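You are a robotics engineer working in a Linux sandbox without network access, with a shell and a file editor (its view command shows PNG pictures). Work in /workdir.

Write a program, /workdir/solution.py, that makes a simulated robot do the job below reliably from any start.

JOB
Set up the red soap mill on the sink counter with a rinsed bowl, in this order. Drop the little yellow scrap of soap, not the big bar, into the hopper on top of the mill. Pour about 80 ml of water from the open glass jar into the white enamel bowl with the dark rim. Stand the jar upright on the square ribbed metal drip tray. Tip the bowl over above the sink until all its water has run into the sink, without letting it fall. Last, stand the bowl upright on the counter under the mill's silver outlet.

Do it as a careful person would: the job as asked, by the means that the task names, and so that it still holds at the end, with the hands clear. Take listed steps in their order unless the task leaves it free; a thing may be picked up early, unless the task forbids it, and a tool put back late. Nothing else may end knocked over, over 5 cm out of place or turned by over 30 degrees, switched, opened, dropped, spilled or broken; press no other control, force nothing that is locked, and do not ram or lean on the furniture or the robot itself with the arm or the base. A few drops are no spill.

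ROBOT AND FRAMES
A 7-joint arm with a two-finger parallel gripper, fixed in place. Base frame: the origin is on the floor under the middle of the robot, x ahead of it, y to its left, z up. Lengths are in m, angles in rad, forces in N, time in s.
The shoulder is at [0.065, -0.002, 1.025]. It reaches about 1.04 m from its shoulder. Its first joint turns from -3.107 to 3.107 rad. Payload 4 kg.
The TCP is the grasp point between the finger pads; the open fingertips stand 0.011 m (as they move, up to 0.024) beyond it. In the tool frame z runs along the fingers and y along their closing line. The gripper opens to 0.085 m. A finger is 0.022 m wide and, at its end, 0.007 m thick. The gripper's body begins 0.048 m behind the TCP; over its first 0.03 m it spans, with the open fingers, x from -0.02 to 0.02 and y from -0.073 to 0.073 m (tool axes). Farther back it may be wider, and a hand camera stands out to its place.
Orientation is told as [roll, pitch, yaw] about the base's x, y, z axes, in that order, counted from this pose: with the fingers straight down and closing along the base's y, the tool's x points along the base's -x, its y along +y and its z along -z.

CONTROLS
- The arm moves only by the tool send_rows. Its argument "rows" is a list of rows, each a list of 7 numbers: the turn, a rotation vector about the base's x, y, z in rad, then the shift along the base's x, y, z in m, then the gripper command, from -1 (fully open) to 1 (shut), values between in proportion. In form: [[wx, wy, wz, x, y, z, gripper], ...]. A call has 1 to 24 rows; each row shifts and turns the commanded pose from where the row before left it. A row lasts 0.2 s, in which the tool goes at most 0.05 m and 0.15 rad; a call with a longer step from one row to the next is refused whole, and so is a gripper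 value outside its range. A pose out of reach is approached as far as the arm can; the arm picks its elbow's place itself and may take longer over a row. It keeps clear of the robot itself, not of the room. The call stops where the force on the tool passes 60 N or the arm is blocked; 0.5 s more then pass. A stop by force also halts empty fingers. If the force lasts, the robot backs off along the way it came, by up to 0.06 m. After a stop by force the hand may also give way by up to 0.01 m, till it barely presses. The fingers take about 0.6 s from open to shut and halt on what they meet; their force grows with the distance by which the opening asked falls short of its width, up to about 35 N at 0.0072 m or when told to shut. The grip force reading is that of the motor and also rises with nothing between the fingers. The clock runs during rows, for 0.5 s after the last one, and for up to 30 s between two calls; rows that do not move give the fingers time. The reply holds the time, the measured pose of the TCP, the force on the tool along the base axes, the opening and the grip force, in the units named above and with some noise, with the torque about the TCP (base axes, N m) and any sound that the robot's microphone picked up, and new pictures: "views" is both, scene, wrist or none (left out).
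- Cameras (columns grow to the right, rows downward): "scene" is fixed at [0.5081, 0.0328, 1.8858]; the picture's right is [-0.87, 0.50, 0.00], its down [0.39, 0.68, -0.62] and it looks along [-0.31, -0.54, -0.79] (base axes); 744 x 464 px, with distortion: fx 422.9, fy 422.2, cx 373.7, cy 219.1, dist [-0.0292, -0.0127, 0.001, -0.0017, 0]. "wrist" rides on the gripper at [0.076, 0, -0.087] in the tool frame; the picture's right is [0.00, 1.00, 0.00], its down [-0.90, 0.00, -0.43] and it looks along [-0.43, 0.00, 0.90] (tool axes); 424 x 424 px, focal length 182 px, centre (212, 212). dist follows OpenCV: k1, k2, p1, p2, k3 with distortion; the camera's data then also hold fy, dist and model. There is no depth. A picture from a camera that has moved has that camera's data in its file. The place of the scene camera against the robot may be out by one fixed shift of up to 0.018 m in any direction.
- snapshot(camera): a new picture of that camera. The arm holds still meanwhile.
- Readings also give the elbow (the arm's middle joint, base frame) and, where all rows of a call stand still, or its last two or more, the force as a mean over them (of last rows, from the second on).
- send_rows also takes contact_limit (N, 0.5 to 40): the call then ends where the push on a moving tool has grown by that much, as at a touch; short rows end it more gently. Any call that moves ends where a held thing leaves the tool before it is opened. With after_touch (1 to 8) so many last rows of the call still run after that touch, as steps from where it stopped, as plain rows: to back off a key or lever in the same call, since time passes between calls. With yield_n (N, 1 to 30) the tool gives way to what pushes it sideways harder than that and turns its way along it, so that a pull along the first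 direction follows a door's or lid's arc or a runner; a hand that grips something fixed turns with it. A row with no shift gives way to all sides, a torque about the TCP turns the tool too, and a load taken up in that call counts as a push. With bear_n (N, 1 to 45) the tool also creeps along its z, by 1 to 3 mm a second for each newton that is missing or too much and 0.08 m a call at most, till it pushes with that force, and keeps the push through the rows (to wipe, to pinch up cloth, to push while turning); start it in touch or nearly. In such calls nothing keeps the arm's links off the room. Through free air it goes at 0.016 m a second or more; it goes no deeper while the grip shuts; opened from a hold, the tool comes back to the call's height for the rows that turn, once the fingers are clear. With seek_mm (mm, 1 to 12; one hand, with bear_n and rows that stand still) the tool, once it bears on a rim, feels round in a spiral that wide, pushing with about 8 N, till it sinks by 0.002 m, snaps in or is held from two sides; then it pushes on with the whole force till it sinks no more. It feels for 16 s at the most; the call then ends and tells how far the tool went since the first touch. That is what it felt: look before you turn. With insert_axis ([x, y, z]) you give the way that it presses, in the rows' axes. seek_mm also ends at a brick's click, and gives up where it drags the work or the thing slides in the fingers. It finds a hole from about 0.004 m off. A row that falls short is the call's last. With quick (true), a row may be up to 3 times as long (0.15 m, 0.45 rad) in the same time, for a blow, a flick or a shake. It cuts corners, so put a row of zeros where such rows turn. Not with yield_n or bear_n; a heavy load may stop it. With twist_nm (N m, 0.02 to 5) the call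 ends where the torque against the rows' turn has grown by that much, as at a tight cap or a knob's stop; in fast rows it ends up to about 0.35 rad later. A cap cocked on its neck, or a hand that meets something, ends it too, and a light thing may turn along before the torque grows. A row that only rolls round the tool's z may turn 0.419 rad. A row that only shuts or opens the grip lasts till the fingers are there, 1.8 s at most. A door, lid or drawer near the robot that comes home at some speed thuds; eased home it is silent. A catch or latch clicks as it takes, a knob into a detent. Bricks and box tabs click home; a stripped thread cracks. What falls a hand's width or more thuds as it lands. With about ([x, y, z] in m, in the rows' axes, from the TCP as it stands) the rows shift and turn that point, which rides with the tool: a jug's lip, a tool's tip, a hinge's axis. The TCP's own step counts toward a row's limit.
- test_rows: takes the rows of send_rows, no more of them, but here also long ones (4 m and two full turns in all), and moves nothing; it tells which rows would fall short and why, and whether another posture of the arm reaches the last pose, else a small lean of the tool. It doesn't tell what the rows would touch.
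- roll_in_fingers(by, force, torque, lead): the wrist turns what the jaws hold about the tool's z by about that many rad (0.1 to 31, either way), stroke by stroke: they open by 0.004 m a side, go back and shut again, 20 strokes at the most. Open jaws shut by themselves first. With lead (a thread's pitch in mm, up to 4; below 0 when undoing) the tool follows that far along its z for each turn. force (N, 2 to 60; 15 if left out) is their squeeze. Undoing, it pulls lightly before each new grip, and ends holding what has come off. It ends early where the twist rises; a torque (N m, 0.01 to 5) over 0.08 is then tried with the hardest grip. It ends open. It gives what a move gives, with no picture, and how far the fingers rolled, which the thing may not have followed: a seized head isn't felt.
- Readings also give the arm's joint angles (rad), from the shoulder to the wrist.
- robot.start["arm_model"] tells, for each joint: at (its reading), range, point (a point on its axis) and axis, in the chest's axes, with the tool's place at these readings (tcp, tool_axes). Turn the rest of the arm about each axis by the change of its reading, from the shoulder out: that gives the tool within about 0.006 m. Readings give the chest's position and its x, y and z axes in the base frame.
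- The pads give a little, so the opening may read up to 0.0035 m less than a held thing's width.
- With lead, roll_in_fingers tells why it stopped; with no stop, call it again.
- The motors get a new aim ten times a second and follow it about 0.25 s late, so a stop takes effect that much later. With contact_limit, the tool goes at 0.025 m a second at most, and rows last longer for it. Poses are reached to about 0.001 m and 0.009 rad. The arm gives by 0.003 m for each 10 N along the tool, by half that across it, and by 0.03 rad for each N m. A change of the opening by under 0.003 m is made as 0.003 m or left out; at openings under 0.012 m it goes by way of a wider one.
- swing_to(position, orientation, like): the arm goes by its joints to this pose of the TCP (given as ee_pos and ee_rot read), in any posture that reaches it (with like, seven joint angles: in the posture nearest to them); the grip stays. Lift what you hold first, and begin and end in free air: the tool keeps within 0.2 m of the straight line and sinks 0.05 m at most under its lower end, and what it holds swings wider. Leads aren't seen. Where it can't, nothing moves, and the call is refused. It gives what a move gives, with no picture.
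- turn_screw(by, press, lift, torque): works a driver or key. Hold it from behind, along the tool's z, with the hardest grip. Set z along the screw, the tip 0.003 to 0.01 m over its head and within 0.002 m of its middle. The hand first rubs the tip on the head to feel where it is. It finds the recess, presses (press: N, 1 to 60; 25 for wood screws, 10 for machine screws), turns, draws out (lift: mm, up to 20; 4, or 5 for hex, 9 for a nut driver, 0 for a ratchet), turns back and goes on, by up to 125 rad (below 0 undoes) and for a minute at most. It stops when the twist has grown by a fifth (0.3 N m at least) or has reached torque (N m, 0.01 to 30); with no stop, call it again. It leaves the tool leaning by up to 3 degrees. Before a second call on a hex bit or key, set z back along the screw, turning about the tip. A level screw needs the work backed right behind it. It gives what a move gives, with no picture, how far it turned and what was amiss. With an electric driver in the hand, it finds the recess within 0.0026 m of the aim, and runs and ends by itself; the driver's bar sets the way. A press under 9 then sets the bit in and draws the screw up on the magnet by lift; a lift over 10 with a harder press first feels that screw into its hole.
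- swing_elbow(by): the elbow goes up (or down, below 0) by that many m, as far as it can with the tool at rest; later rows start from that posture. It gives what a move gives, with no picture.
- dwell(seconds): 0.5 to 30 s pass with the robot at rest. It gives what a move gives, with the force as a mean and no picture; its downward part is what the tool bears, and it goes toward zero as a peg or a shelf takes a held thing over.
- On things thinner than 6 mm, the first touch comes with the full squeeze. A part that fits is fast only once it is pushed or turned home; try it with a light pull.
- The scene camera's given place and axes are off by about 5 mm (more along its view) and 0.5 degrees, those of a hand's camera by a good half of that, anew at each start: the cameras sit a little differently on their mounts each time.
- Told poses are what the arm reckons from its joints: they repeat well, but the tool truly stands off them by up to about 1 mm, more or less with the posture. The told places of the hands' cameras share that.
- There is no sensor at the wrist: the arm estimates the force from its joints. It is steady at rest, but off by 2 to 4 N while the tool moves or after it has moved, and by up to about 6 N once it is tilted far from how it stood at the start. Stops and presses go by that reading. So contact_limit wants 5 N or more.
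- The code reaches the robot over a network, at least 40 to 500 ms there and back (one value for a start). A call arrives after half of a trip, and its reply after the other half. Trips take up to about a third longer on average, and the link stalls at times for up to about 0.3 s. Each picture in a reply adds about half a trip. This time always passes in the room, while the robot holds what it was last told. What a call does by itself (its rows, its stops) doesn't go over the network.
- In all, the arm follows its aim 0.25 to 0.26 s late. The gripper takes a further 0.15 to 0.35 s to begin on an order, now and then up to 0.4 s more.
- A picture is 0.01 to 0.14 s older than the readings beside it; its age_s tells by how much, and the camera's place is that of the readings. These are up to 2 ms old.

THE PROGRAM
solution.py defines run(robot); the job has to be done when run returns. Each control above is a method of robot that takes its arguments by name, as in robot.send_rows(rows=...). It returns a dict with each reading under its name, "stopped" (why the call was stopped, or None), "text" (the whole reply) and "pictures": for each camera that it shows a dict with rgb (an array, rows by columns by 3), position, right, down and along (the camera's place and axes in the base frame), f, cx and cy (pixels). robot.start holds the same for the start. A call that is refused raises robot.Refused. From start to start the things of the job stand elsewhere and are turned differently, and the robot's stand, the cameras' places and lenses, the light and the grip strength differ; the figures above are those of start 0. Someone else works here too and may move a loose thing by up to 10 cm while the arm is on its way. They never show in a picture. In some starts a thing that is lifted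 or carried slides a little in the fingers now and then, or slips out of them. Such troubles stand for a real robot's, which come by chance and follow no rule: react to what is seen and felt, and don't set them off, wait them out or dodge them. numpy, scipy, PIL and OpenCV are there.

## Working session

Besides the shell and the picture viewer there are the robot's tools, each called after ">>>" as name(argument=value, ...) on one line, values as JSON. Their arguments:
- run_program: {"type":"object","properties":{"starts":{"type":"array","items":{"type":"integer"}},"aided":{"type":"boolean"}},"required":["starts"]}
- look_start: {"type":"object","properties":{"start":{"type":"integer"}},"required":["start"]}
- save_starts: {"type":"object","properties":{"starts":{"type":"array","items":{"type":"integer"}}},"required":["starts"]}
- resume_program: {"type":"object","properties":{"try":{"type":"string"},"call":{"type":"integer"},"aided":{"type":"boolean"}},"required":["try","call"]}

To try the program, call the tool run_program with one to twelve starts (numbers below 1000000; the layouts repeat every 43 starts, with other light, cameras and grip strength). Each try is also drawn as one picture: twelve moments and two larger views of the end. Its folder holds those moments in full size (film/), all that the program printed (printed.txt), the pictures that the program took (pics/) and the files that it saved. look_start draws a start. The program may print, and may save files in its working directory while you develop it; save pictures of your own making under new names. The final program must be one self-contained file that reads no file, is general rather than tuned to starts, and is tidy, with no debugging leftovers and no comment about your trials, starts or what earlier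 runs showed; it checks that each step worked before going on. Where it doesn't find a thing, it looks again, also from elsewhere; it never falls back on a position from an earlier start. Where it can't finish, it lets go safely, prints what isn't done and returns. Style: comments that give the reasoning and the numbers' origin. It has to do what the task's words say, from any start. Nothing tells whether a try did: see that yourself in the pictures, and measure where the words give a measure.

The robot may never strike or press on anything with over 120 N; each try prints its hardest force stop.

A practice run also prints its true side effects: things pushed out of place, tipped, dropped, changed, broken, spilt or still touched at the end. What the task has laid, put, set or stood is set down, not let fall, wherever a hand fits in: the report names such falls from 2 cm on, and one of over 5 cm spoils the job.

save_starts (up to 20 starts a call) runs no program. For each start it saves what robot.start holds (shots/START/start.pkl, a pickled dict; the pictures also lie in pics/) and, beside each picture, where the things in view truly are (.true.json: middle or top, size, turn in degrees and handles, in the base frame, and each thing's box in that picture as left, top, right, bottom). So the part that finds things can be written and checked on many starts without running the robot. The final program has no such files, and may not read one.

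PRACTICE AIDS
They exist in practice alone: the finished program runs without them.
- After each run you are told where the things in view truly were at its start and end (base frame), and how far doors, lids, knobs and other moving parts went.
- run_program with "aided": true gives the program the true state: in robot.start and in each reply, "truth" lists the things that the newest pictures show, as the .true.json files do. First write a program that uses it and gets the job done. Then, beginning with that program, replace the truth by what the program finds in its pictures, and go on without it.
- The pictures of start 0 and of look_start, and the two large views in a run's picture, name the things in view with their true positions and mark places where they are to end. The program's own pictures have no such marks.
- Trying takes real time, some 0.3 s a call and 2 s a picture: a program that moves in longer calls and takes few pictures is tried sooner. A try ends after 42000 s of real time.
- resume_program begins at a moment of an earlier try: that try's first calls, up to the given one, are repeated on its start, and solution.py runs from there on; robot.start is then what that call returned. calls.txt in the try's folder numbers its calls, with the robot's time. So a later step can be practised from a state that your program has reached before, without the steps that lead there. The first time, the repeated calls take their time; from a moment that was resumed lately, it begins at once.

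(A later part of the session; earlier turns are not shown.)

```bash
cd /workdir; ls; wc -l parts/*.py; cat build.py; cat dev_slip.py; cat ed.py
```

```text
__pycache__
build.py
cal.py
calib.py
dev_aided.py
dev_drag.py
dev_exp.py
dev_exp2.py
dev_log.py
dev_resume.py
dev_slip.py
dev_sw.py
dev_truth.py
ed.py
fing.py
fing2.py
fing3.py
fitshape.py
hop.py
jcrop.py
jfeat.py
kin0.py
lay.py
lib.py
look.py
mock.py
mont.py
parts
parts_bak_016
pics
plot_lay.py
pv.py
rect.py
res.pkl
ringcal.pkl
rows.pkl
runs
shots
show_truth.py
solution.py
src.py
start0
t114.py
t123.py
t130.py
t144.py
t28.py
t40.py
tb.py
tb1.py
tb2.py
tfl.py
tfl2.py
th.py
th1.py
th2.py
tlev.py
tm2.py
tmask.py
tmount.py
tmp.py
tplan.py
trep.py
treplay.py
troom.py
ts1.py
ts2.py
tsearch.py
tsee.py
tshow.py
tsl.py
tsoap.pkl
tsoap.py
tsoap2.py
tsoap3.py
tst.py
tst2.py
tst3.py
tst4.py
tst5.py
ttray.pkl
ttray.py
tw10.py
tw11.py
tw12.py
tw13.py
tw14.py
tw15.py
tw16.py
tw5.py
tw6.py
tw7.py
tw8.py
tw9.py
twat0.py
twat1.py
twat2.py
twat3.py
twat4.py
v
wat.pkl
wat.py
watc.pkl
wcrop.py
wet.py
   123 parts/a_head.py
   263 parts/b_model.py
   231 parts/c_plan.py
   356 parts/d_steps.py
   314 parts/e_see.py
   104 parts/f_motion.py
   172 parts/g_eyes.py
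   418 parts/h_job.py
  1981 total
import glob,sys
src=''.join(open(f).read() for f in sorted(glob.glob('/workdir/parts/*.py'))).rstrip()+'\n'
open('/workdir/src.py','w').write(src)
tail=''.join(open('/workdir/'+f).read() for f in sys.argv[1:])
open('/workdir/solution.py','w').write(src+('\n\n'+tail if tail else ''))
# ---- development only: let each load go once, as if it had slipped
_send=Motion.send; _sl={}
def _send2(self,rows,**kw):
    job=self.robot.job; name=job.held; who=[x.name for x in _tb.extract_stack()]
    late=int(abs(job.start['ee_pos'][0])*1e4+abs(job.start['ee_pos'][2])*1e4)%2
    if name and name not in _sl and 'open_to' not in who and 'clearing' not in who and 'with_room' not in who:
        shift=np.sum(rows,0)[3:]
        if ('take' in who and shift[2]>0.015 and (not late or name=='soap')) or (late and 'carry' in who and norm(shift[:2])>0.03):
            _sl[name]=1; k=max(2,int(len(rows)*(0.75 if 'take' in who else 0.4))); _send(self,rows[:k]); g=self.grip
            self.grip=max(g-0.4,-1); _send(self,np.zeros((4,6))); self.grip=g
            _send(self,np.zeros((2,6))); print('  SLIP',name,'late' if late else 'early','call',self.robot.n,'width %.4f'%self.width); return 'the held thing left the tool'
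    return _send(self,rows,**kw)
Motion.send=_send2
def edit(f,*pairs):
    s=open(f).read()
    for a,b in pairs:
        assert s.count(a)==1,(f,a,s.count(a)); s=s.replace(a,b)
    open(f,'w').write(s)
def between(f,a,b,new):
    s=open(f).read(); assert s.count(a)==1,(f,a,s.count(a)); i=s.index(a); j=s.index(b,i+1) if b else len(s); open(f,'w').write(s[:i]+new+s[j:])
```

```bash
cd /workdir; cat parts/a_head.py parts/b_model.py
```

```text
"""Set up the soap mill with a rinsed bowl.

The steps: soap scrap into the hopper, about 80 ml from the jar into the bowl, jar onto the drip
tray, bowl emptied over the sink, bowl under the mill's outlet.

Things are found by matching their known shapes against the pictures. Every move is first played
through on a model of the arm among the things found, for many ways of gripping and carrying at
once, and the way with the most room is taken. All poses are in the base frame, in m and rad.
"""
import cv2
import numpy as np
from scipy.ndimage import gaussian_filter1d
from scipy.spatial.transform import Rotation, Slerp

# Sizes of the things, measured in calibrated close-up pictures. Heights count from a thing's foot.
COUNTER_Z = 0.91
SOAP_SIZE = np.array([0.040, 0.026, 0.012])
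JAR_R, JAR_H = 0.032, 0.173
JAR_RING_R, JAR_RING_H = 0.0252, 0.16       # the tan thread ring under the mouth
JAR_LIP_R = 0.026
WATER_R = 0.027                             # the water's surface in the jar
BOWL_R, BOWL_H, BOWL_FOOT_R = 0.060, 0.060, 0.042   # BOWL_R, BOWL_H: middle of the dark rim
BOWL_FLARE = np.radians(17)                 # the wall's lean
TRAY_HALF, TRAY_H, TRAY_FLOOR = 0.085, 0.012, 0.004
HOPPER_HALF = np.array([0.029, 0.022])      # the opening; its long side lies along the drum
HOPPER_Z = 1.128
OUTLET_X = -0.088                           # just before the outlet's mouth, from the hopper
SINK_HALF = 0.2695                          # across the steel rim
MILL_AT = np.array([0.72, 0.15, 0])         # the hopper in the room's frame (see room_solids)

# The hand (from the robot's description).
OPEN = 0.085
TOOL_DOWN = np.diag([-1.0, 1.0, -1.0])      # the tool's axes at orientation [0, 0, 0]
CAMERA_AT = np.array([0.076, 0.0, -0.087])
CAMERA_DIP = np.arcsin(0.43)                # it looks this much toward the fingers

UP = np.array([0.0, 0.0, 1.0])


class Failed(Exception):
    """A step can't be done."""


class Cramped(Failed):
    """There is no grip on a thing where it stands."""


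# ---------------------------------------------------------------------------------- geometry
# All of these work on single values and on arrays of them.

def vec(x, y, z):
    return np.stack(np.broadcast_arrays(x, y, z), -1).astype(float)


def norm(v):
    return np.linalg.norm(v, axis=-1)


def heading(angle):
    return vec(np.cos(angle), np.sin(angle), 0)


def bearing(v):
    return np.arctan2(v[..., 1], v[..., 0])


def wrap(angle):
    return (angle + np.pi) % (2 * np.pi) - np.pi


def turn(rotvec):
    rotvec = np.asarray(rotvec, float)
    return Rotation.from_rotvec(rotvec.reshape(-1, 3)).as_matrix().reshape(rotvec.shape + (3,))


def yawed(angle):
    return turn(vec(0, 0, angle))


def inverse(R):
    return np.swapaxes(R, -1, -2)


def apply(R, v):
    return (R @ np.asarray(v, float)[..., None])[..., 0]


def turn_between(R0, R1):
    return Rotation.from_matrix(R1 @ inverse(R0)).as_rotvec()


def pointing(azimuth, pitch):
    """Tool axes for fingers that point along azimuth, pitch below the level, camera on top."""
    return yawed(azimuth) @ turn(vec(0, np.pi / 2 + pitch, 0)) @ yawed(np.pi)


def circle(radius, z, count):
    return radius * heading(np.linspace(0, 2 * np.pi, count, endpoint=False)) + z * UP


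def grid(*axes):
    return np.stack(np.meshgrid(*axes, indexing='ij'), -1).reshape(-1, len(axes))


def to_world(place, points):
    """Points of a thing that stands at place = (x, y, yaw); their z stays as it is."""
    return np.asarray(points, float) @ inverse(yawed(place[2])) + vec(place[0], place[1], 0)


def to_local(place, points):
    return (np.asarray(points, float) - vec(place[0], place[1], 0)) @ yawed(place[2])


def foot(place):
    return vec(place[..., 0], place[..., 1], COUNTER_Z)


def fingertip(width):
    """How far the tips stand beyond the TCP. The fingers swing on 57 mm links: 11 mm when open,
    24 mm when shut."""
    return np.sqrt(0.057 ** 2 - (width / 2 - 0.0053) ** 2) - 0.0321


# ---------------------------------------------------------------------------------- the arm

class Arm:
    """Kinematics from robot.start['arm_model'], for many postures at once."""

    def __init__(self, start):
        model = start['arm_model']
        self.low, self.high = np.array(model['range']).T
        self.at = np.array(model['at'])
        self.axes = np.array(model['axis']) / norm(model['axis'])[:, None]
        self.points = np.array(model['point']) + start['chest position']
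        self.tcp = np.array(model['tcp']) + start['chest position']
        self.tool = Rotation.from_matrix(np.array(model['tool_axes']).T).as_matrix()
        self.cross = np.cross(np.eye(3), self.axes[:, None])
        # With all joints at 0 the arm stands straight up; postures() starts from there.
        tcp, tool, points, axes = (a[0] for a in self.forward(np.zeros((1, 7))))
        self.shoulder = vec(points[0, 0], points[0, 1], points[1, 2])
        self.upper, self.fore, self.hand = np.diff([*points[[1, 3, 5], 2], tcp[2]])
        self.signs, self.tool_upright = np.sign(axes[:, 1] + axes[:, 2]), tool

    def forward(self, q):
        """The TCP, the tool's axes, and each joint's point and axis."""
        R, shift = np.tile(np.eye(3), (len(q), 1, 1)), np.zeros((len(q), 3))
        points, axes = [], []
        for i, K in enumerate(self.cross):
            points.append(R @ self.points[i] + shift)
            axes.append(R @ self.axes[i])
            angle = (q[:, i] - self.at[i])[:, None, None]
            R = R @ (np.eye(3) + np.sin(angle) * K + (1 - np.cos(angle)) * (K @ K))
            shift = points[-1] - R @ self.points[i]
        return R @ self.tcp + shift, R @ self.tool, np.stack(points, 1), np.stack(axes, 1)

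    def track(self, q, p, R, rounds=2):
        """Go to a nearby pose with the least joint motion, which is how the arm follows rows."""
        for _ in range(rounds):
            tcp, tool, points, axes = self.forward(q)
            error = np.hstack([p - tcp, 0.5 * np.cross(tool, R, axis=1).sum(2)])
            Jt = np.concatenate([np.cross(axes, tcp[:, None] - points), axes], 2)
            step = apply(Jt, np.linalg.solve(inverse(Jt) @ Jt + 1e-4 * np.eye(6),
                                             error[..., None])[..., 0])
            q = q + np.clip(step, -0.5, 0.5)
        return q

    def postures(self, p, R, swivel, flip):
        """Joint angles for poses, with the elbow swung by swivel from straight up and the wrist
        bent either way (flip). Solved as if shoulder and wrist were balls, then refined."""
        reach = p - self.hand * R[:, :, 2] - self.shoulder
        length = np.clip(norm(reach), 0.15, self.upper + self.fore - 1e-3)
        elbow = np.arccos((length ** 2 - self.upper ** 2 - self.fore ** 2)
                          / (2 * self.upper * self.fore))
        lean = np.arccos(reach[:, 2] / norm(reach)) - np.arctan2(
            self.fore * np.sin(elbow), self.upper + self.fore * np.cos(elbow))
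        upper = (turn(reach * (swivel / norm(reach))[:, None])
                 @ yawed(bearing(reach)) @ turn(vec(0, lean, 0)))
        wrist = inverse(upper @ turn(vec(0, elbow, 0))) @ R @ self.tool_upright.T

        def zyz(M, side):
            return vec(np.arctan2(side * M[:, 1, 2], side * M[:, 0, 2]),
                       side * np.arccos(np.clip(M[:, 2, 2], -1, 1)),
                       np.arctan2(side * M[:, 2, 1], -side * M[:, 2, 0]))

        # Of the shoulder's two solutions, the one that leaves joint 3 nearer its middle.
        shoulder = zyz(upper, np.where(upper[:, 2, 0] <= 0, 1, -1))
        q = np.hstack([shoulder, elbow[:, None], zyz(wrist, flip)]) * self.signs
        return self.track(q, p, R, rounds=4)

    def apart(self, postures, q):
        """How far the elbow, the wrist or the hand's far parts stand from where they do at q."""
        p, R, points, _ = self.forward(np.vstack([postures, q]))
        marks = np.concatenate([points[:, 3:], p[:, None] + 0.2 * inverse(R)], 1)
        return norm(marks[:-1] - marks[-1]).max(1)

    def balls(self, q, width):
        """Balls (x, y, z, radius) that cover the arm and the hand, to tell where they hide things."""
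        (p,), (R,), (points,), _ = self.forward(q[None])
        hand, chain = hand_balls(width), [points[0], *points[[1, 3, 5]]]
        links = np.vstack([np.linspace(a, b, 9) for a, b in zip(chain, chain[1:])])
        return np.vstack([np.c_[p + hand[:, :3] @ R.T, hand[:, 3]], np.c_[links, np.full(len(links), 0.075)]])

    def limit_room(self, q):
        """Room to the joints' ends. Joints 1, 3, 5 and 7 count half: they run fastest when the
        arm strays from the plan. A nearly straight elbow counts as an end."""
        room = np.minimum(q - self.low, self.high - q) * [0.5, 1, 0.5, 1, 0.5, 1, 0.5]
        return np.minimum(room.min(1), q[:, 3] - 0.3)


def hand_balls(width):
    """Balls (x, y, z, radius; tool frame) that cover the hand, fitted to side views of it. The
    first PAD_BALLS are the finger pads."""
    half, tip = width / 2, fingertip(width)
    finger = [(0.006, half + 0.004, tip - 0.005, 0.0055), (-0.006, half + 0.004, tip - 0.005, 0.0055),
              (0.004, half + 0.006, tip - 0.018, 0.008), (-0.004, half + 0.006, tip - 0.018, 0.008),
              (0, half + 0.009, tip - 0.032, 0.013),
              (0.007, half + 0.017, tip - 0.047, 0.015), (-0.007, half + 0.017, tip - 0.047, 0.015),
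              (0, 0.036 + 0.5 * half, tip - 0.07, 0.018),               # outer links
              (0, 0.05 + 0.18 * half, tip - 0.092, 0.018),
              (0, 0.016, -0.072, 0.025),                                # palm
              (-0.048, 0.01, -0.11, 0.026),                             # plug on the back
              (0.075, 0.033, -0.153, 0.022)]                            # sensor bar on the wrist
    middle = [(0.081, 0, -0.099, 0.031), (0.07, 0, -0.145, 0.028),      # camera, sensor bar
              (0, 0, -0.095, 0.042), (0, 0, -0.13, 0.047), (0, 0, -0.17, 0.048),
              (0, 0, -0.21, 0.046), (0, 0, -0.25, 0.05)]
    return np.array([(x, side * y, z, r) for x, y, z, r in finger for side in (1, -1)] + middle)


PAD_BALLS = 10
# Balls along the arm: share of the way from elbow to wrist (below 0: back to the shoulder), radius.
LINK_BALLS = np.array([(-0.5, 0.065), (-0.25, 0.065), (0, 0.08), (0.25, 0.062), (0.5, 0.055),
                       (0.75, 0.058), (1, 0.072)])
# Balls that fill the things when they are carried, from their foot.
LOAD_BALLS = {
    'soap': np.array([(x, y, 0.006, 0.0065) for x in (-0.014, 0, 0.014) for y in (-0.007, 0.007)]),
    'jar': np.array([(0, 0, z, JAR_R + 0.001) for z in (0.033, 0.06, 0.087, 0.114, 0.141)]
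                    + [(*p, 0.011) for p in circle(0.022, 0.011, 6)]
                    + [(*p, 0.009) for p in circle(0.021, JAR_H - 0.008, 8)]),
    'bowl': np.array([(*p, 0.011) for p in circle(BOWL_R - 0.006, BOWL_H - 0.007, 16)]
                     + [(*p, 0.018) for p in circle(BOWL_FOOT_R - 0.012, 0.018, 8)]),
}


# ---------------------------------------------------------------------------------- the room

class Solid:
    """A box (three half sizes) or a cylinder (radius, half length) to keep clear of."""

    def __init__(self, name, centre, axes, half):
        self.name = name
        self.centre, self.axes, self.half = (np.float32(a) for a in (centre, axes, half))
        self.span = np.abs(axes) @ (half if len(half) == 3 else [half[0], *half])

    def distance(self, points):
        local = np.abs((points - self.centre) @ self.axes)
        if len(self.half) == 2:
            local = np.stack([np.hypot(local[..., 0], local[..., 1]), local[..., 2]], -1)
        beyond = local - self.half
        return norm(np.maximum(beyond, 0)) + np.minimum(beyond.max(-1), 0)


def box(name, place, x, y, z):
    low, high = np.array([x, y, z]).T
    return Solid(name, to_world(place, (low + high) / 2), yawed(place[2]), (high - low) / 2)


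def rod(name, place, a, b, radius):
    a, b = to_world(place, [a, b])
    axes = np.linalg.svd([b - a])[2][::-1].T
    return Solid(name, (a + b) / 2, axes, [radius, norm(b - a) / 2])


def stand_solids():
    """The robot's own camera mast and pedestal, in the base frame."""
    base = (0, 0, 0)
    return [rod('mast', base, (-0.06, 0.165, 0.7), (-0.06, 0.165, 1.6), 0.04),
            box('mast', base, (-0.09, 0.06), (0.11, 0.23), (1.5, 1.65)),
            rod('pedestal', base, (0.06, 0, 0.7), (0.06, 0, 1.09), 0.07)]


def room_solids(room):
    """What is built in round the sink. The room's frame starts on the counter's front edge
    before the middle of the sink, with x to the right and y toward the wall."""
    arch = [(0, 0.55, 0.9), (0, 0.55, 1.18), (0, 0.51, 1.245), (0, 0.445, 1.262), (0, 0.385, 1.24),
            (0, 0.352, 1.185), (0, 0.35, 1.11)]
    return [box('counter', room, (-2, 2), (-0.005, 1), (0, COUNTER_Z)),
            box('drawers', room, (-2, 2), (-0.05, 1), (0, 0.85)),
            box('wall', room, (-2, 2), (0.61, 1), (0, 3)),
            box('cupboard', room, (-2, 2), (0.22, 1), (1.6, 3)),
            box('ledge', room, (-0.3, 0.6), (0.48, 1), (0, 0.95)),          # soap bar, plug
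            box('kettle', room, (-2, -0.3), (0.04, 1), (0, 1.15)),
            box('cup', room, (0.895, 2), (0.04, 1), (0, 0.99)),
            box('washer', room, (1.1, 2), (-0.1, 1), (0, 1.25)),
            box('dispensers', room, (0.655, 1.0), (0.405, 1), (1.09, 1.36)),
            rod('filter', room, (0.48, 0.57, 1.175), (0.48, 0.57, 1.6), 0.055),
            rod('spout', room, (0.48, 0.383, 1.143), (0.48, 0.383, 1.205), 0.009),
            rod('spout', room, (0.48, 0.38, 1.197), (0.48, 0.53, 1.197), 0.011),
            box('spout', room, (0.465, 0.545), (0.435, 0.465), (1.195, 1.24)),
            box('tap', room, (-0.03, 0.085), (0.52, 0.6), (0, 1.07))
            ] + [rod('tap', room, a, b, 0.018) for a, b in zip(arch, arch[1:])]


def thing_solids(name, place):
    z = COUNTER_Z
    if name == 'unseen':    # where the things not yet found may stand; place is the room's
        return [box(name, place, (0.25, 1.0), (0.02, 0.6), (z, z + JAR_H + 0.005))]
    if name == 'mill':
        return [rod(name, place, (-0.093, 0, 1.054), (0.055, 0, 1.054), 0.038),     # outlet, drum
                box(name, place, (-0.032, 0.032), (-0.025, 0.025), (1.06, HOPPER_Z)),
                rod(name, place, (0.024, 0, z), (0.012, 0, 1.03), 0.022),           # column
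                rod(name, place, (0.022, 0, z), (0.022, 0, z + 0.012), 0.05),       # foot
                box(name, place, (0.05, 0.072), (-0.012, 0.012), (0.968, 1.068)),   # crank
                rod(name, place, (0.06, 0, 0.98), (0.132, 0, 0.98), 0.011)]
    if name == 'pusher':
        return [box(name, place, (-0.027, 0.027), (-0.02, 0.02), (z, z + 0.028)),
                rod(name, place, (0, 0, z), (0, 0, z + 0.083), 0.014)]
    if name == 'tray':
        return [box(name, place, (-TRAY_HALF, TRAY_HALF), (-TRAY_HALF, TRAY_HALF), (z, z + TRAY_H))]
    if name == 'soap':
        return [box(name, place, (-0.02, 0.02), (-0.013, 0.013), (z, z + SOAP_SIZE[2]))]
    if name == 'jar':
        return [rod(name, place, (0, 0, z), (0, 0, z + JAR_H), JAR_R)]
    return [rod(name, place, (0, 0, z), (0, 0, z + 0.03), 0.052),                   # bowl
            rod(name, place, (0, 0, z + 0.03), (0, 0, z + BOWL_H + 0.002), BOWL_R + 0.002)]


def solids_at(places, without=()):
    return [solid for name, place in places.items() if name not in without
            for solid in (room_solids(place) if name == 'room' else thing_solids(name, place))]


class Space:
    """Tells how much room the robot has, with a given opening and load, among the solids."""

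    ENOUGH = 0.035      # more room than this earns nothing
    LEAST = 0.003       # less is refused: things are placed to about 2 mm, and the balls are roomy

    def __init__(self, arm, places, width=OPEN, load=None, without=None, rest='counter'):
        """without: the thing that the fingers go for or leave; rest: what the load may touch."""
        self.arm, self.hand, self.load, self.rest = arm, hand_balls(width), load, rest
        self.reaching = (load or without) == 'soap'     # the pads then go down to the counter
        self.solids = stand_solids() + solids_at(places, (load, without))

    def room(self, points, p, R, hold_p=None, hold_R=None):
        """points: of the joints; hold_p, hold_R: the load's foot and axes in the tool frame."""
        shoulder, elbow, wrist = points[:, 1, None], points[:, 3, None], points[:, 5, None]
        share = LINK_BALLS[:, :1]
        centres = [p[:, None] + self.hand[:, :3] @ inverse(R),
                   elbow + np.abs(share) * np.where(share < 0, shoulder - elbow, wrist - elbow)]
        radii = [self.hand[:, 3], LINK_BALLS[:, 1]]
        if self.load:
            balls = LOAD_BALLS[self.load]
            centres.append((p + apply(R, hold_p))[:, None] + balls[:, :3] @ inverse(R @ hold_R))
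            radii.append(balls[:, 3])
        centres, radii = np.float32(np.concatenate(centres, 1)), np.float32(np.concatenate(radii))
        index = np.arange(len(radii))
        is_load = index >= len(self.hand) + len(LINK_BALLS)
        is_link = (index >= len(self.hand)) & ~is_load
        reach = radii[:, None] + self.ENOUGH
        low, high = centres.min(0) - reach, centres.max(0) + reach
        room = np.full(len(p), self.ENOUGH)
        for solid in self.solids:
            near = ((high > solid.centre - solid.span) & (low < solid.centre + solid.span)).all(1)
            if solid.name == 'counter' and self.reaching:
                near &= index >= PAD_BALLS
            if solid.name in ('counter', self.rest):
                near &= ~is_load
            if solid.name == 'pedestal':
                near[len(self.hand)] = False
            if near.any():
                room = np.minimum(room, (solid.distance(centres[:, near]) - radii[near]).min(1))
        # The hand and its load against the upper arm.
        along = np.float32((elbow - shoulder) / self.arm.upper)
        offset = centres[:, ~is_link] - np.float32(shoulder)
        offset -= along * np.clip((offset * along).sum(-1, keepdims=True), 0, self.arm.upper)
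        return np.minimum(room, (norm(offset) - radii[~is_link]).min(1) - 0.08)

    def judge(self, q, hold_p=None, hold_R=None):
        """For postures: their poses, how near they come to anything and to a joint's end (each
        from 0 for far to 1), and whether they are allowed."""
        p, R, points, _ = self.arm.forward(q)
        room, limit = self.room(points, p, R, hold_p, hold_R), self.arm.limit_room(q)
        return (p, R, (1 - room / self.ENOUGH) ** 2, np.maximum(1 - limit / 0.45, 0) ** 2,
                (room > self.LEAST) & (limit > 0.09))
```

```bash
cd /workdir; cat parts/c_plan.py parts/f_motion.py
```

```text
# ---------------------------------------------------------------------------------- planning

LIFT = 0.025        # things are carried this high where they can: clear of the tray's rim
# Ways to carry, best first: height of the load's foot, bend to the left, draw back at the start.
CARRY_WAYS = [(LIFT, 0, 0), (LIFT, 0.09, 0), (LIFT, -0.09, 0), (0.085, 0, 0), (LIFT, 0, 0.08),
              (0.085, 0, 0.08), (0.085, 0.12, 0), (0.085, -0.12, 0), (0.235, 0, 0), (0.235, 0, 0.08)]


class Ways:
    """Many candidate ways at once: each attribute is an array with one entry a way.

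    q, p, R: the joints and the tool's pose where the way has got to; cost: the lower the better;
    route_p, route_R: the poses that it has passed; hold_p, hold_R: the load in the tool frame.
    """

    def __init__(self, **arrays):
        self.__dict__.update(arrays)

    def __len__(self):
        return len(self.cost)

    def __getitem__(self, which):
        return Ways(**{name: a[which] for name, a in vars(self).items()})

    @staticmethod
    def one(**values):
        return Ways(cost=np.zeros(1), **{name: np.array([v]) for name, v in values.items()})

    def keep(self, allowed):
        if not allowed.any():
            raise Failed('there is no clear way for the arm')
        return self[allowed]

    def fork(self, **options):
        """Every way with every mix of the options."""
        mixes = grid(*options.values())
        ways = self[np.repeat(np.arange(len(self)), len(mixes))]
        for name, column in zip(options, mixes.T):
            setattr(ways, name, np.tile(column, len(self)))
        return ways

    def best(self, count, each=None):
        """The cheapest; with each, only the cheapest of those that are alike in these values."""
        order = np.argsort(self.cost)
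        if each is not None:
            order = order[np.sort(np.unique(np.round(each, 3)[order], axis=0, return_index=True)[1])]
        return self[order[:count]]

    def holds(self):
        return getattr(self, 'hold_p', None), getattr(self, 'hold_R', None)

    def tool_for(self, foot_p, axes):
        """The tool's pose that puts the load's foot and axes there."""
        R = axes @ inverse(self.hold_R)
        return foot_p - apply(R, self.hold_p), R

    def load_pose(self):
        return self.p + apply(self.R, self.hold_p), self.R @ self.hold_R

    def begin_route(self):
        self.route_p, self.route_R = self.p[:, None], self.R[:, None]
        return self

    def posed(self, space, p, R, swivels=(0, -25, 25, -50, 50, -75, 75)):
        """Start at these poses, in all postures that are clear there."""
        self.p, self.R = p, R
        ways = self.fork(swivel=np.radians(swivels), flip=[1, -1])
        ways.q = space.arm.postures(ways.p, ways.R, ways.swivel, ways.flip)
        p, _, near, strain, allowed = space.judge(ways.q, *ways.holds())
        ways.cost = ways.cost + near + strain + 0.1 * ways.swivel ** 2
        ways.first_q = ways.q
        return ways.keep(allowed & (norm(p - ways.p) < 0.001)).begin_route()

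    def straight(self, space, p, R=None, stride=0.02):
        """Go on in a straight line, as rows would. Ways that don't get through are dropped."""
        R = self.R if R is None else R
        ways = self[:]
        ways.route_p = np.concatenate([self.route_p, p[:, None]], 1)
        ways.route_R = np.concatenate([self.route_R, R[:, None]], 1)
        ways.shift, ways.spin, ways.p, ways.R = p - self.p, turn_between(self.R, R), p, R
        # A turn swings the hand's far parts about 0.2 m out.
        ways.steps = np.ceil(np.maximum(norm(ways.shift), 0.2 * norm(ways.spin)) / stride - 1e-6)
        ways.worst = np.zeros(len(ways))
        q, cost, allowed = ways.q.copy(), ways.cost.copy(), np.ones(len(ways), bool)
        for step in range(1, int(ways.steps.max()) + 1):
            i = np.flatnonzero(allowed & (ways.steps >= step))
            if not len(i):
                break
            left = 1 - step / ways.steps[i, None]
            goal = p[i] - left * ways.shift[i]
            next_q = space.arm.track(q[i], goal, turn(-left * ways.spin[i]) @ R[i])
            got, _, near, strain, clear = space.judge(
                next_q, *(h if h is None else h[i] for h in ways.holds()))
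            # Joints that race mean a pose near a singular one, where the arm leaves the plan.
            race = np.abs(next_q - q[i]).max(1) * 0.02 / stride
            allowed[i] = clear & (race < 0.45) & (norm(got - goal) < 0.002)
            ways.worst[i] = np.maximum(ways.worst[i], near + strain + 4 * race ** 2)
            cost[i] += stride * (0.5 + 2 * near + 2 * race)
            q[i] = next_q
        ways.q, ways.cost = q, cost + ways.worst
        return ways.keep(allowed)

    def carried(self, space, goal_p, goal_R):
        """Carry the load upright to these poses: low and straight where that can be done, else
        round or over what is between, if need be after drawing it out of a tight place."""
        self.goal_p, self.goal_R = goal_p, goal_R
        self.origin = np.arange(len(self))
        found, todo = [], self
        for height, aside, back in CARRY_WAYS:
            try:
                found.append(todo.carried_by(space, height, aside, back))
            except Failed:
                continue
            # Those that got through without a squeeze need no other way.
            easy = found[-1].cost - self.cost[found[-1].origin] < 2.5
            todo = todo[~np.isin(todo.origin, found[-1].origin[easy])]
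            if not len(todo):
                break
        if not found:
            raise Failed('there is no clear way to carry the ' + space.load)
        ways = Ways(**{name: np.concatenate([getattr(w, name) for w in found])
                       for name in vars(found[0])})
        return ways.best(len(ways), each=ways.origin[:, None])

    def carried_by(self, space, height, aside, back):
        ways = self[:]
        ways.cost = ways.cost + 5 * height + 3 * abs(aside) + 3 * back
        clear = COUNTER_Z + LIFT - apply(ways.R, ways.hold_p)[:, 2]
        ways.level = np.maximum(clear + height - LIFT, np.minimum(ways.p[:, 2], ways.goal_p[:, 2]))
        drawn = ways.p - back * ways.R[:, :, 2] * [1, 1, 0]
        ways = ways.straight(space, drawn, stride=0.012)
        ways = ways.straight(space, vec(*ways.p.T[:2], ways.level))
        middle = (ways.p + ways.goal_p) / 2 + aside * heading(bearing(ways.goal_p - ways.p) + np.pi / 2)
        ways = ways.straight(space, vec(*middle.T[:2], ways.level),
                             turn(turn_between(ways.R, ways.goal_R) / 2) @ ways.R)
        ways = ways.straight(space, vec(*ways.goal_p.T[:2], ways.level), ways.goal_R)
        return ways.straight(space, ways.goal_p)

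    def reachable(self, space, p, R):
        """Those ways for whose poses p, R there is a clear posture, with the cost of the best."""
        trial = self[:]
        trial.origin, trial.cost = np.arange(len(self)), np.zeros(len(self))
        trial = trial.posed(space, p, R, swivels=(0, -45, 45))
        trial = trial.best(len(trial), each=trial.origin[:, None])
        ways = self[trial.origin]
        ways.outlook = trial.cost
        return ways

    def promising(self, count, each):
        """The count ways with the least cost and outlook; at most a few of those alike in each."""
        order = np.argsort(self.cost + self.outlook)
        kind = np.unique(np.round(each, 3)[order], axis=0, return_inverse=True)[1].ravel()
        by_kind = np.argsort(kind, kind='stable')
        rank = np.empty(len(kind), int)
        rank[by_kind] = np.arange(len(kind)) - np.searchsorted(kind[by_kind], kind[by_kind])
        return self[order[np.argsort(rank, kind='stable')[:count]]]


def swing_cost(space, starts, ends, hold):
    """The cost of going straight by the joints from starts to ends; infinite if not clear."""
    def room_at(q):
        p, R, points, _ = space.arm.forward(q)
        return space.room(points, p, R, *hold)

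    steps = np.ceil(np.abs(ends - starts).max(1) / 0.04).clip(1)
    cost, worst = np.abs(ends - starts).max(1), np.zeros(len(ends))
    least = np.minimum(room_at(starts) - 0.004, space.LEAST)
    for step in range(1, int(steps.max()) + 1):
        i = np.flatnonzero(np.isfinite(cost) & (steps >= step))
        if not len(i):
            break
        room = room_at(starts[i] + (ends - starts)[i] * step / steps[i, None])
        # Near its ends a swing may be as tight as they are; between, it needs 2 cm.
        needed = np.minimum(least[i] + 0.003 * step, space.LEAST + 0.003 * (steps[i] - step))
        cost[i[room < np.minimum(needed, 0.02)]] = np.inf
        worst[i] = np.maximum(worst[i], 1 - room / space.ENOUGH)
    return cost + worst


def plan_swing(space, start, end, hold, rng, direct):
    """Postures that lead from start to end by the joints. If that can't be done directly, a tree of
    clear swings is grown from either end, through random postures, till the two meet."""
    if direct and np.isfinite(swing_cost(space, start[None], end[None], hold)[0]):
        return [end]
    trees = [[(0, [start])], [(0, [end])]]      # for each branch: its cost and its postures
    for _ in range(7):
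        tips = [np.array([branch[-1] for _, branch in tree]) for tree in trees]
        a, b = (rng.choice(postures, 500) for postures in tips)
        vias = (a + (b - a) * rng.uniform(-0.2, 1.2, (500, 1)).clip(0, 1)
                + rng.normal(0, 1, (500, 7)) * rng.uniform(0.2, 0.6, (500, 1)))
        p, _, near, _, allowed = space.judge(vias, *hold)
        vias = vias[allowed & (near == 0) & (p[:, 2] > COUNTER_Z + 0.05)]
        if not len(vias):
            continue
        grown = []
        for side, tree in enumerate(trees):
            # The joints near the shoulder move the arm the most.
            nearest = norm((vias[:, None] - tips[side]) * [3, 3, 2, 2, 1, 1, 0.5]).argmin(1)
            ends = (vias, tips[1][nearest]) if side else (tips[0][nearest], vias)
            grown.append([(tree[i][0] + cost, tree[i][1] + [via])
                          for i, via, cost in zip(nearest, vias, swing_cost(space, *ends, hold))])
            tree += [branch for branch in grown[-1] if np.isfinite(branch[0])]
        there, back = min(zip(*grown), key=lambda pair: pair[0][0] + pair[1][0])
        if np.isfinite(there[0] + back[0]):
            return tightened(space, there[1] + back[1][-2::-1], hold, rng)[1:]
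    return None


def tightened(space, path, hold, rng):
    """Draw each inner posture toward its neighbours' middle, as far as the swings stay clear."""
    for i in 2 * list(range(1, len(path) - 1)):
        before, after = np.tile(path[i - 1], (80, 1)), np.tile(path[i + 1], (80, 1))
        shares = np.vstack([np.zeros(7), rng.uniform(-0.3, 1.6, (79, 7)).clip(0, 1)])
        tries = path[i] + shares * ((before + after) / 2 - path[i])
        cost = swing_cost(space, before, tries, hold) + swing_cost(space, tries, after, hold)
        cost[space.judge(tries, *hold)[2] > 0] = np.inf
        path[i] = tries[np.argmin(cost + 0.3 * (norm(tries - before) + norm(tries - after)))]
    return path


def swing_legs(arm, start, end):
    """swing_to wants the tool near the straight line between its ends, and not much below them.
    Legs this short leave it no reason to take another way than the one that was checked."""
    p = arm.forward(np.linspace(start, end, 13))[0]
    stray = norm(p - np.linspace(p[0], p[-1], 13)).max()
    if stray < 0.05 and p[:, 2].min() > min(p[0, 2], p[-1, 2]) - 0.02 and np.abs(end - start).max() < 1.6:
        return [end]
    middle = (start + end) / 2
    return swing_legs(arm, start, middle) + swing_legs(arm, middle, end)


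# ---------------------------------------------------------------------------------- moving

ROW_TIME = 0.2


def eased(count):
    """Count shares of a way, the last one whole, with a soft start and end."""
    return (1 - np.cos(np.linspace(0, np.pi, count + 1)[1:])) / 2


class Motion:
    """Sends moves to the robot and keeps its last readings."""

    def __init__(self, robot):
        self.robot, self.arm = robot, Arm(robot.start)
        self.rng = np.random.default_rng(0)
        self.grip = -1.0
        self.note(robot.start)

    def note(self, reply):
        self.q, self.p = np.array(reply['joint angles']), np.array(reply['ee_pos'])
        self.R = Rotation.from_euler('xyz', reply['ee_rot']).as_matrix() @ TOOL_DOWN
        self.width = reply['width']
        return reply.get('stopped')

    def send(self, rows, **options):
        """Tells why the robot stopped early, or None."""
        rows = np.c_[rows, np.full(len(rows), self.grip)]
        for first in range(0, len(rows), 24):
            stopped = self.note(self.robot.send_rows(rows=rows[first:first + 24].tolist(), **options))
            if stopped:
                return stopped
        return None

    def through(self, ps, Rs, **options):
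        """Through these poses, a row for each."""
        ps, Rs = np.vstack([self.p, ps]), np.concatenate([[self.R], Rs])
        stopped = self.send(np.c_[turn_between(Rs[:-1], Rs[1:]), np.diff(ps, axis=0)], **options)
        if not stopped and (norm(self.p - ps[-1]) > 0.008 or norm(turn_between(self.R, Rs[-1])) > 0.06):
            return 'the arm fell short'
        return stopped

    def glide(self, ps, Rs, speed=0.16, spin=0.55, **options):
        """Through these poses, starting and ending softly so that water doesn't slosh."""
        ps, Rs = np.vstack([self.p, ps]), np.concatenate([[self.R], np.reshape(Rs, (-1, 3, 3))])
        spans = np.maximum(norm(np.diff(ps, axis=0)) / speed, norm(turn_between(Rs[:-1], Rs[1:])) / spin)
        times = np.r_[0, np.cumsum(spans + 1e-6)]
        at = times[-1] * eased(int(times[-1] * np.pi / 2 / ROW_TIME) + 2)
        return self.through(np.stack([np.interp(at, times, column) for column in ps.T], 1),
                            Slerp(times, Rotation.from_matrix(Rs))(at).as_matrix(), **options)

    def go(self, ps, Rs, **options):
        stopped = self.glide(ps, Rs, **options)
        if stopped:
            raise Failed(f'a move was stopped ({stopped})')

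    def follow(self, ps, Rs, **options):
        """Along a route, with a halt at each corner so that none is cut."""
        for p, R in zip(ps, Rs):
            if norm(p - self.p) > 0.0015 or norm(turn_between(self.R, R)) > 0.012:
                self.go(p, R, **options)

    def swing(self, space, end, hold):
        """By the joints to a posture. Tells whether there was a clear way."""
        refused = False
        for _ in range(4):
            vias = plan_swing(space, self.q, end, hold, self.rng, direct=not refused)
            if vias is None:
                break
            refused |= not self.swing_along([q for a, b in zip([self.q] + vias, vias)
                                             for q in swing_legs(self.arm, a, b)])
            if self.arm.apart(end, self.q)[0] < 0.025:
                return True
        return False

    def swing_along(self, legs):
        """Through these postures while the robot keeps to them. False if it refuses the way."""
        while legs:
            (p,), (R,), _, _ = self.arm.forward(legs[0][None])
            angles = Rotation.from_matrix(R @ TOOL_DOWN).as_euler('xyz')
            try:
                stopped = self.note(self.robot.swing_to(position=p.tolist(), orientation=angles.tolist(),
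                                                        like=legs[0].tolist()))
            except self.robot.Refused:      # it may still take the leg's halves
                if np.abs(legs[0] - self.q).max() < 0.2:
                    return False
                legs.insert(0, (self.q + legs[0]) / 2)
                continue
            if stopped:
                raise Failed(f'a swing was stopped ({stopped})')
            # Where two joints lie in line, the robot shares out their turn in its own way. The
            # rest of the swing has then to be checked anew.
            if np.abs(legs.pop(0) - self.q).max() > 0.2:
                break
        return True

    def open_to(self, width):
        self.grip = float(np.clip(1 - 2 * width / OPEN, -1, 1))
        self.send(np.zeros((4, 6)))

    def wait(self, seconds):
        self.note(self.robot.dwell(seconds=seconds))
```

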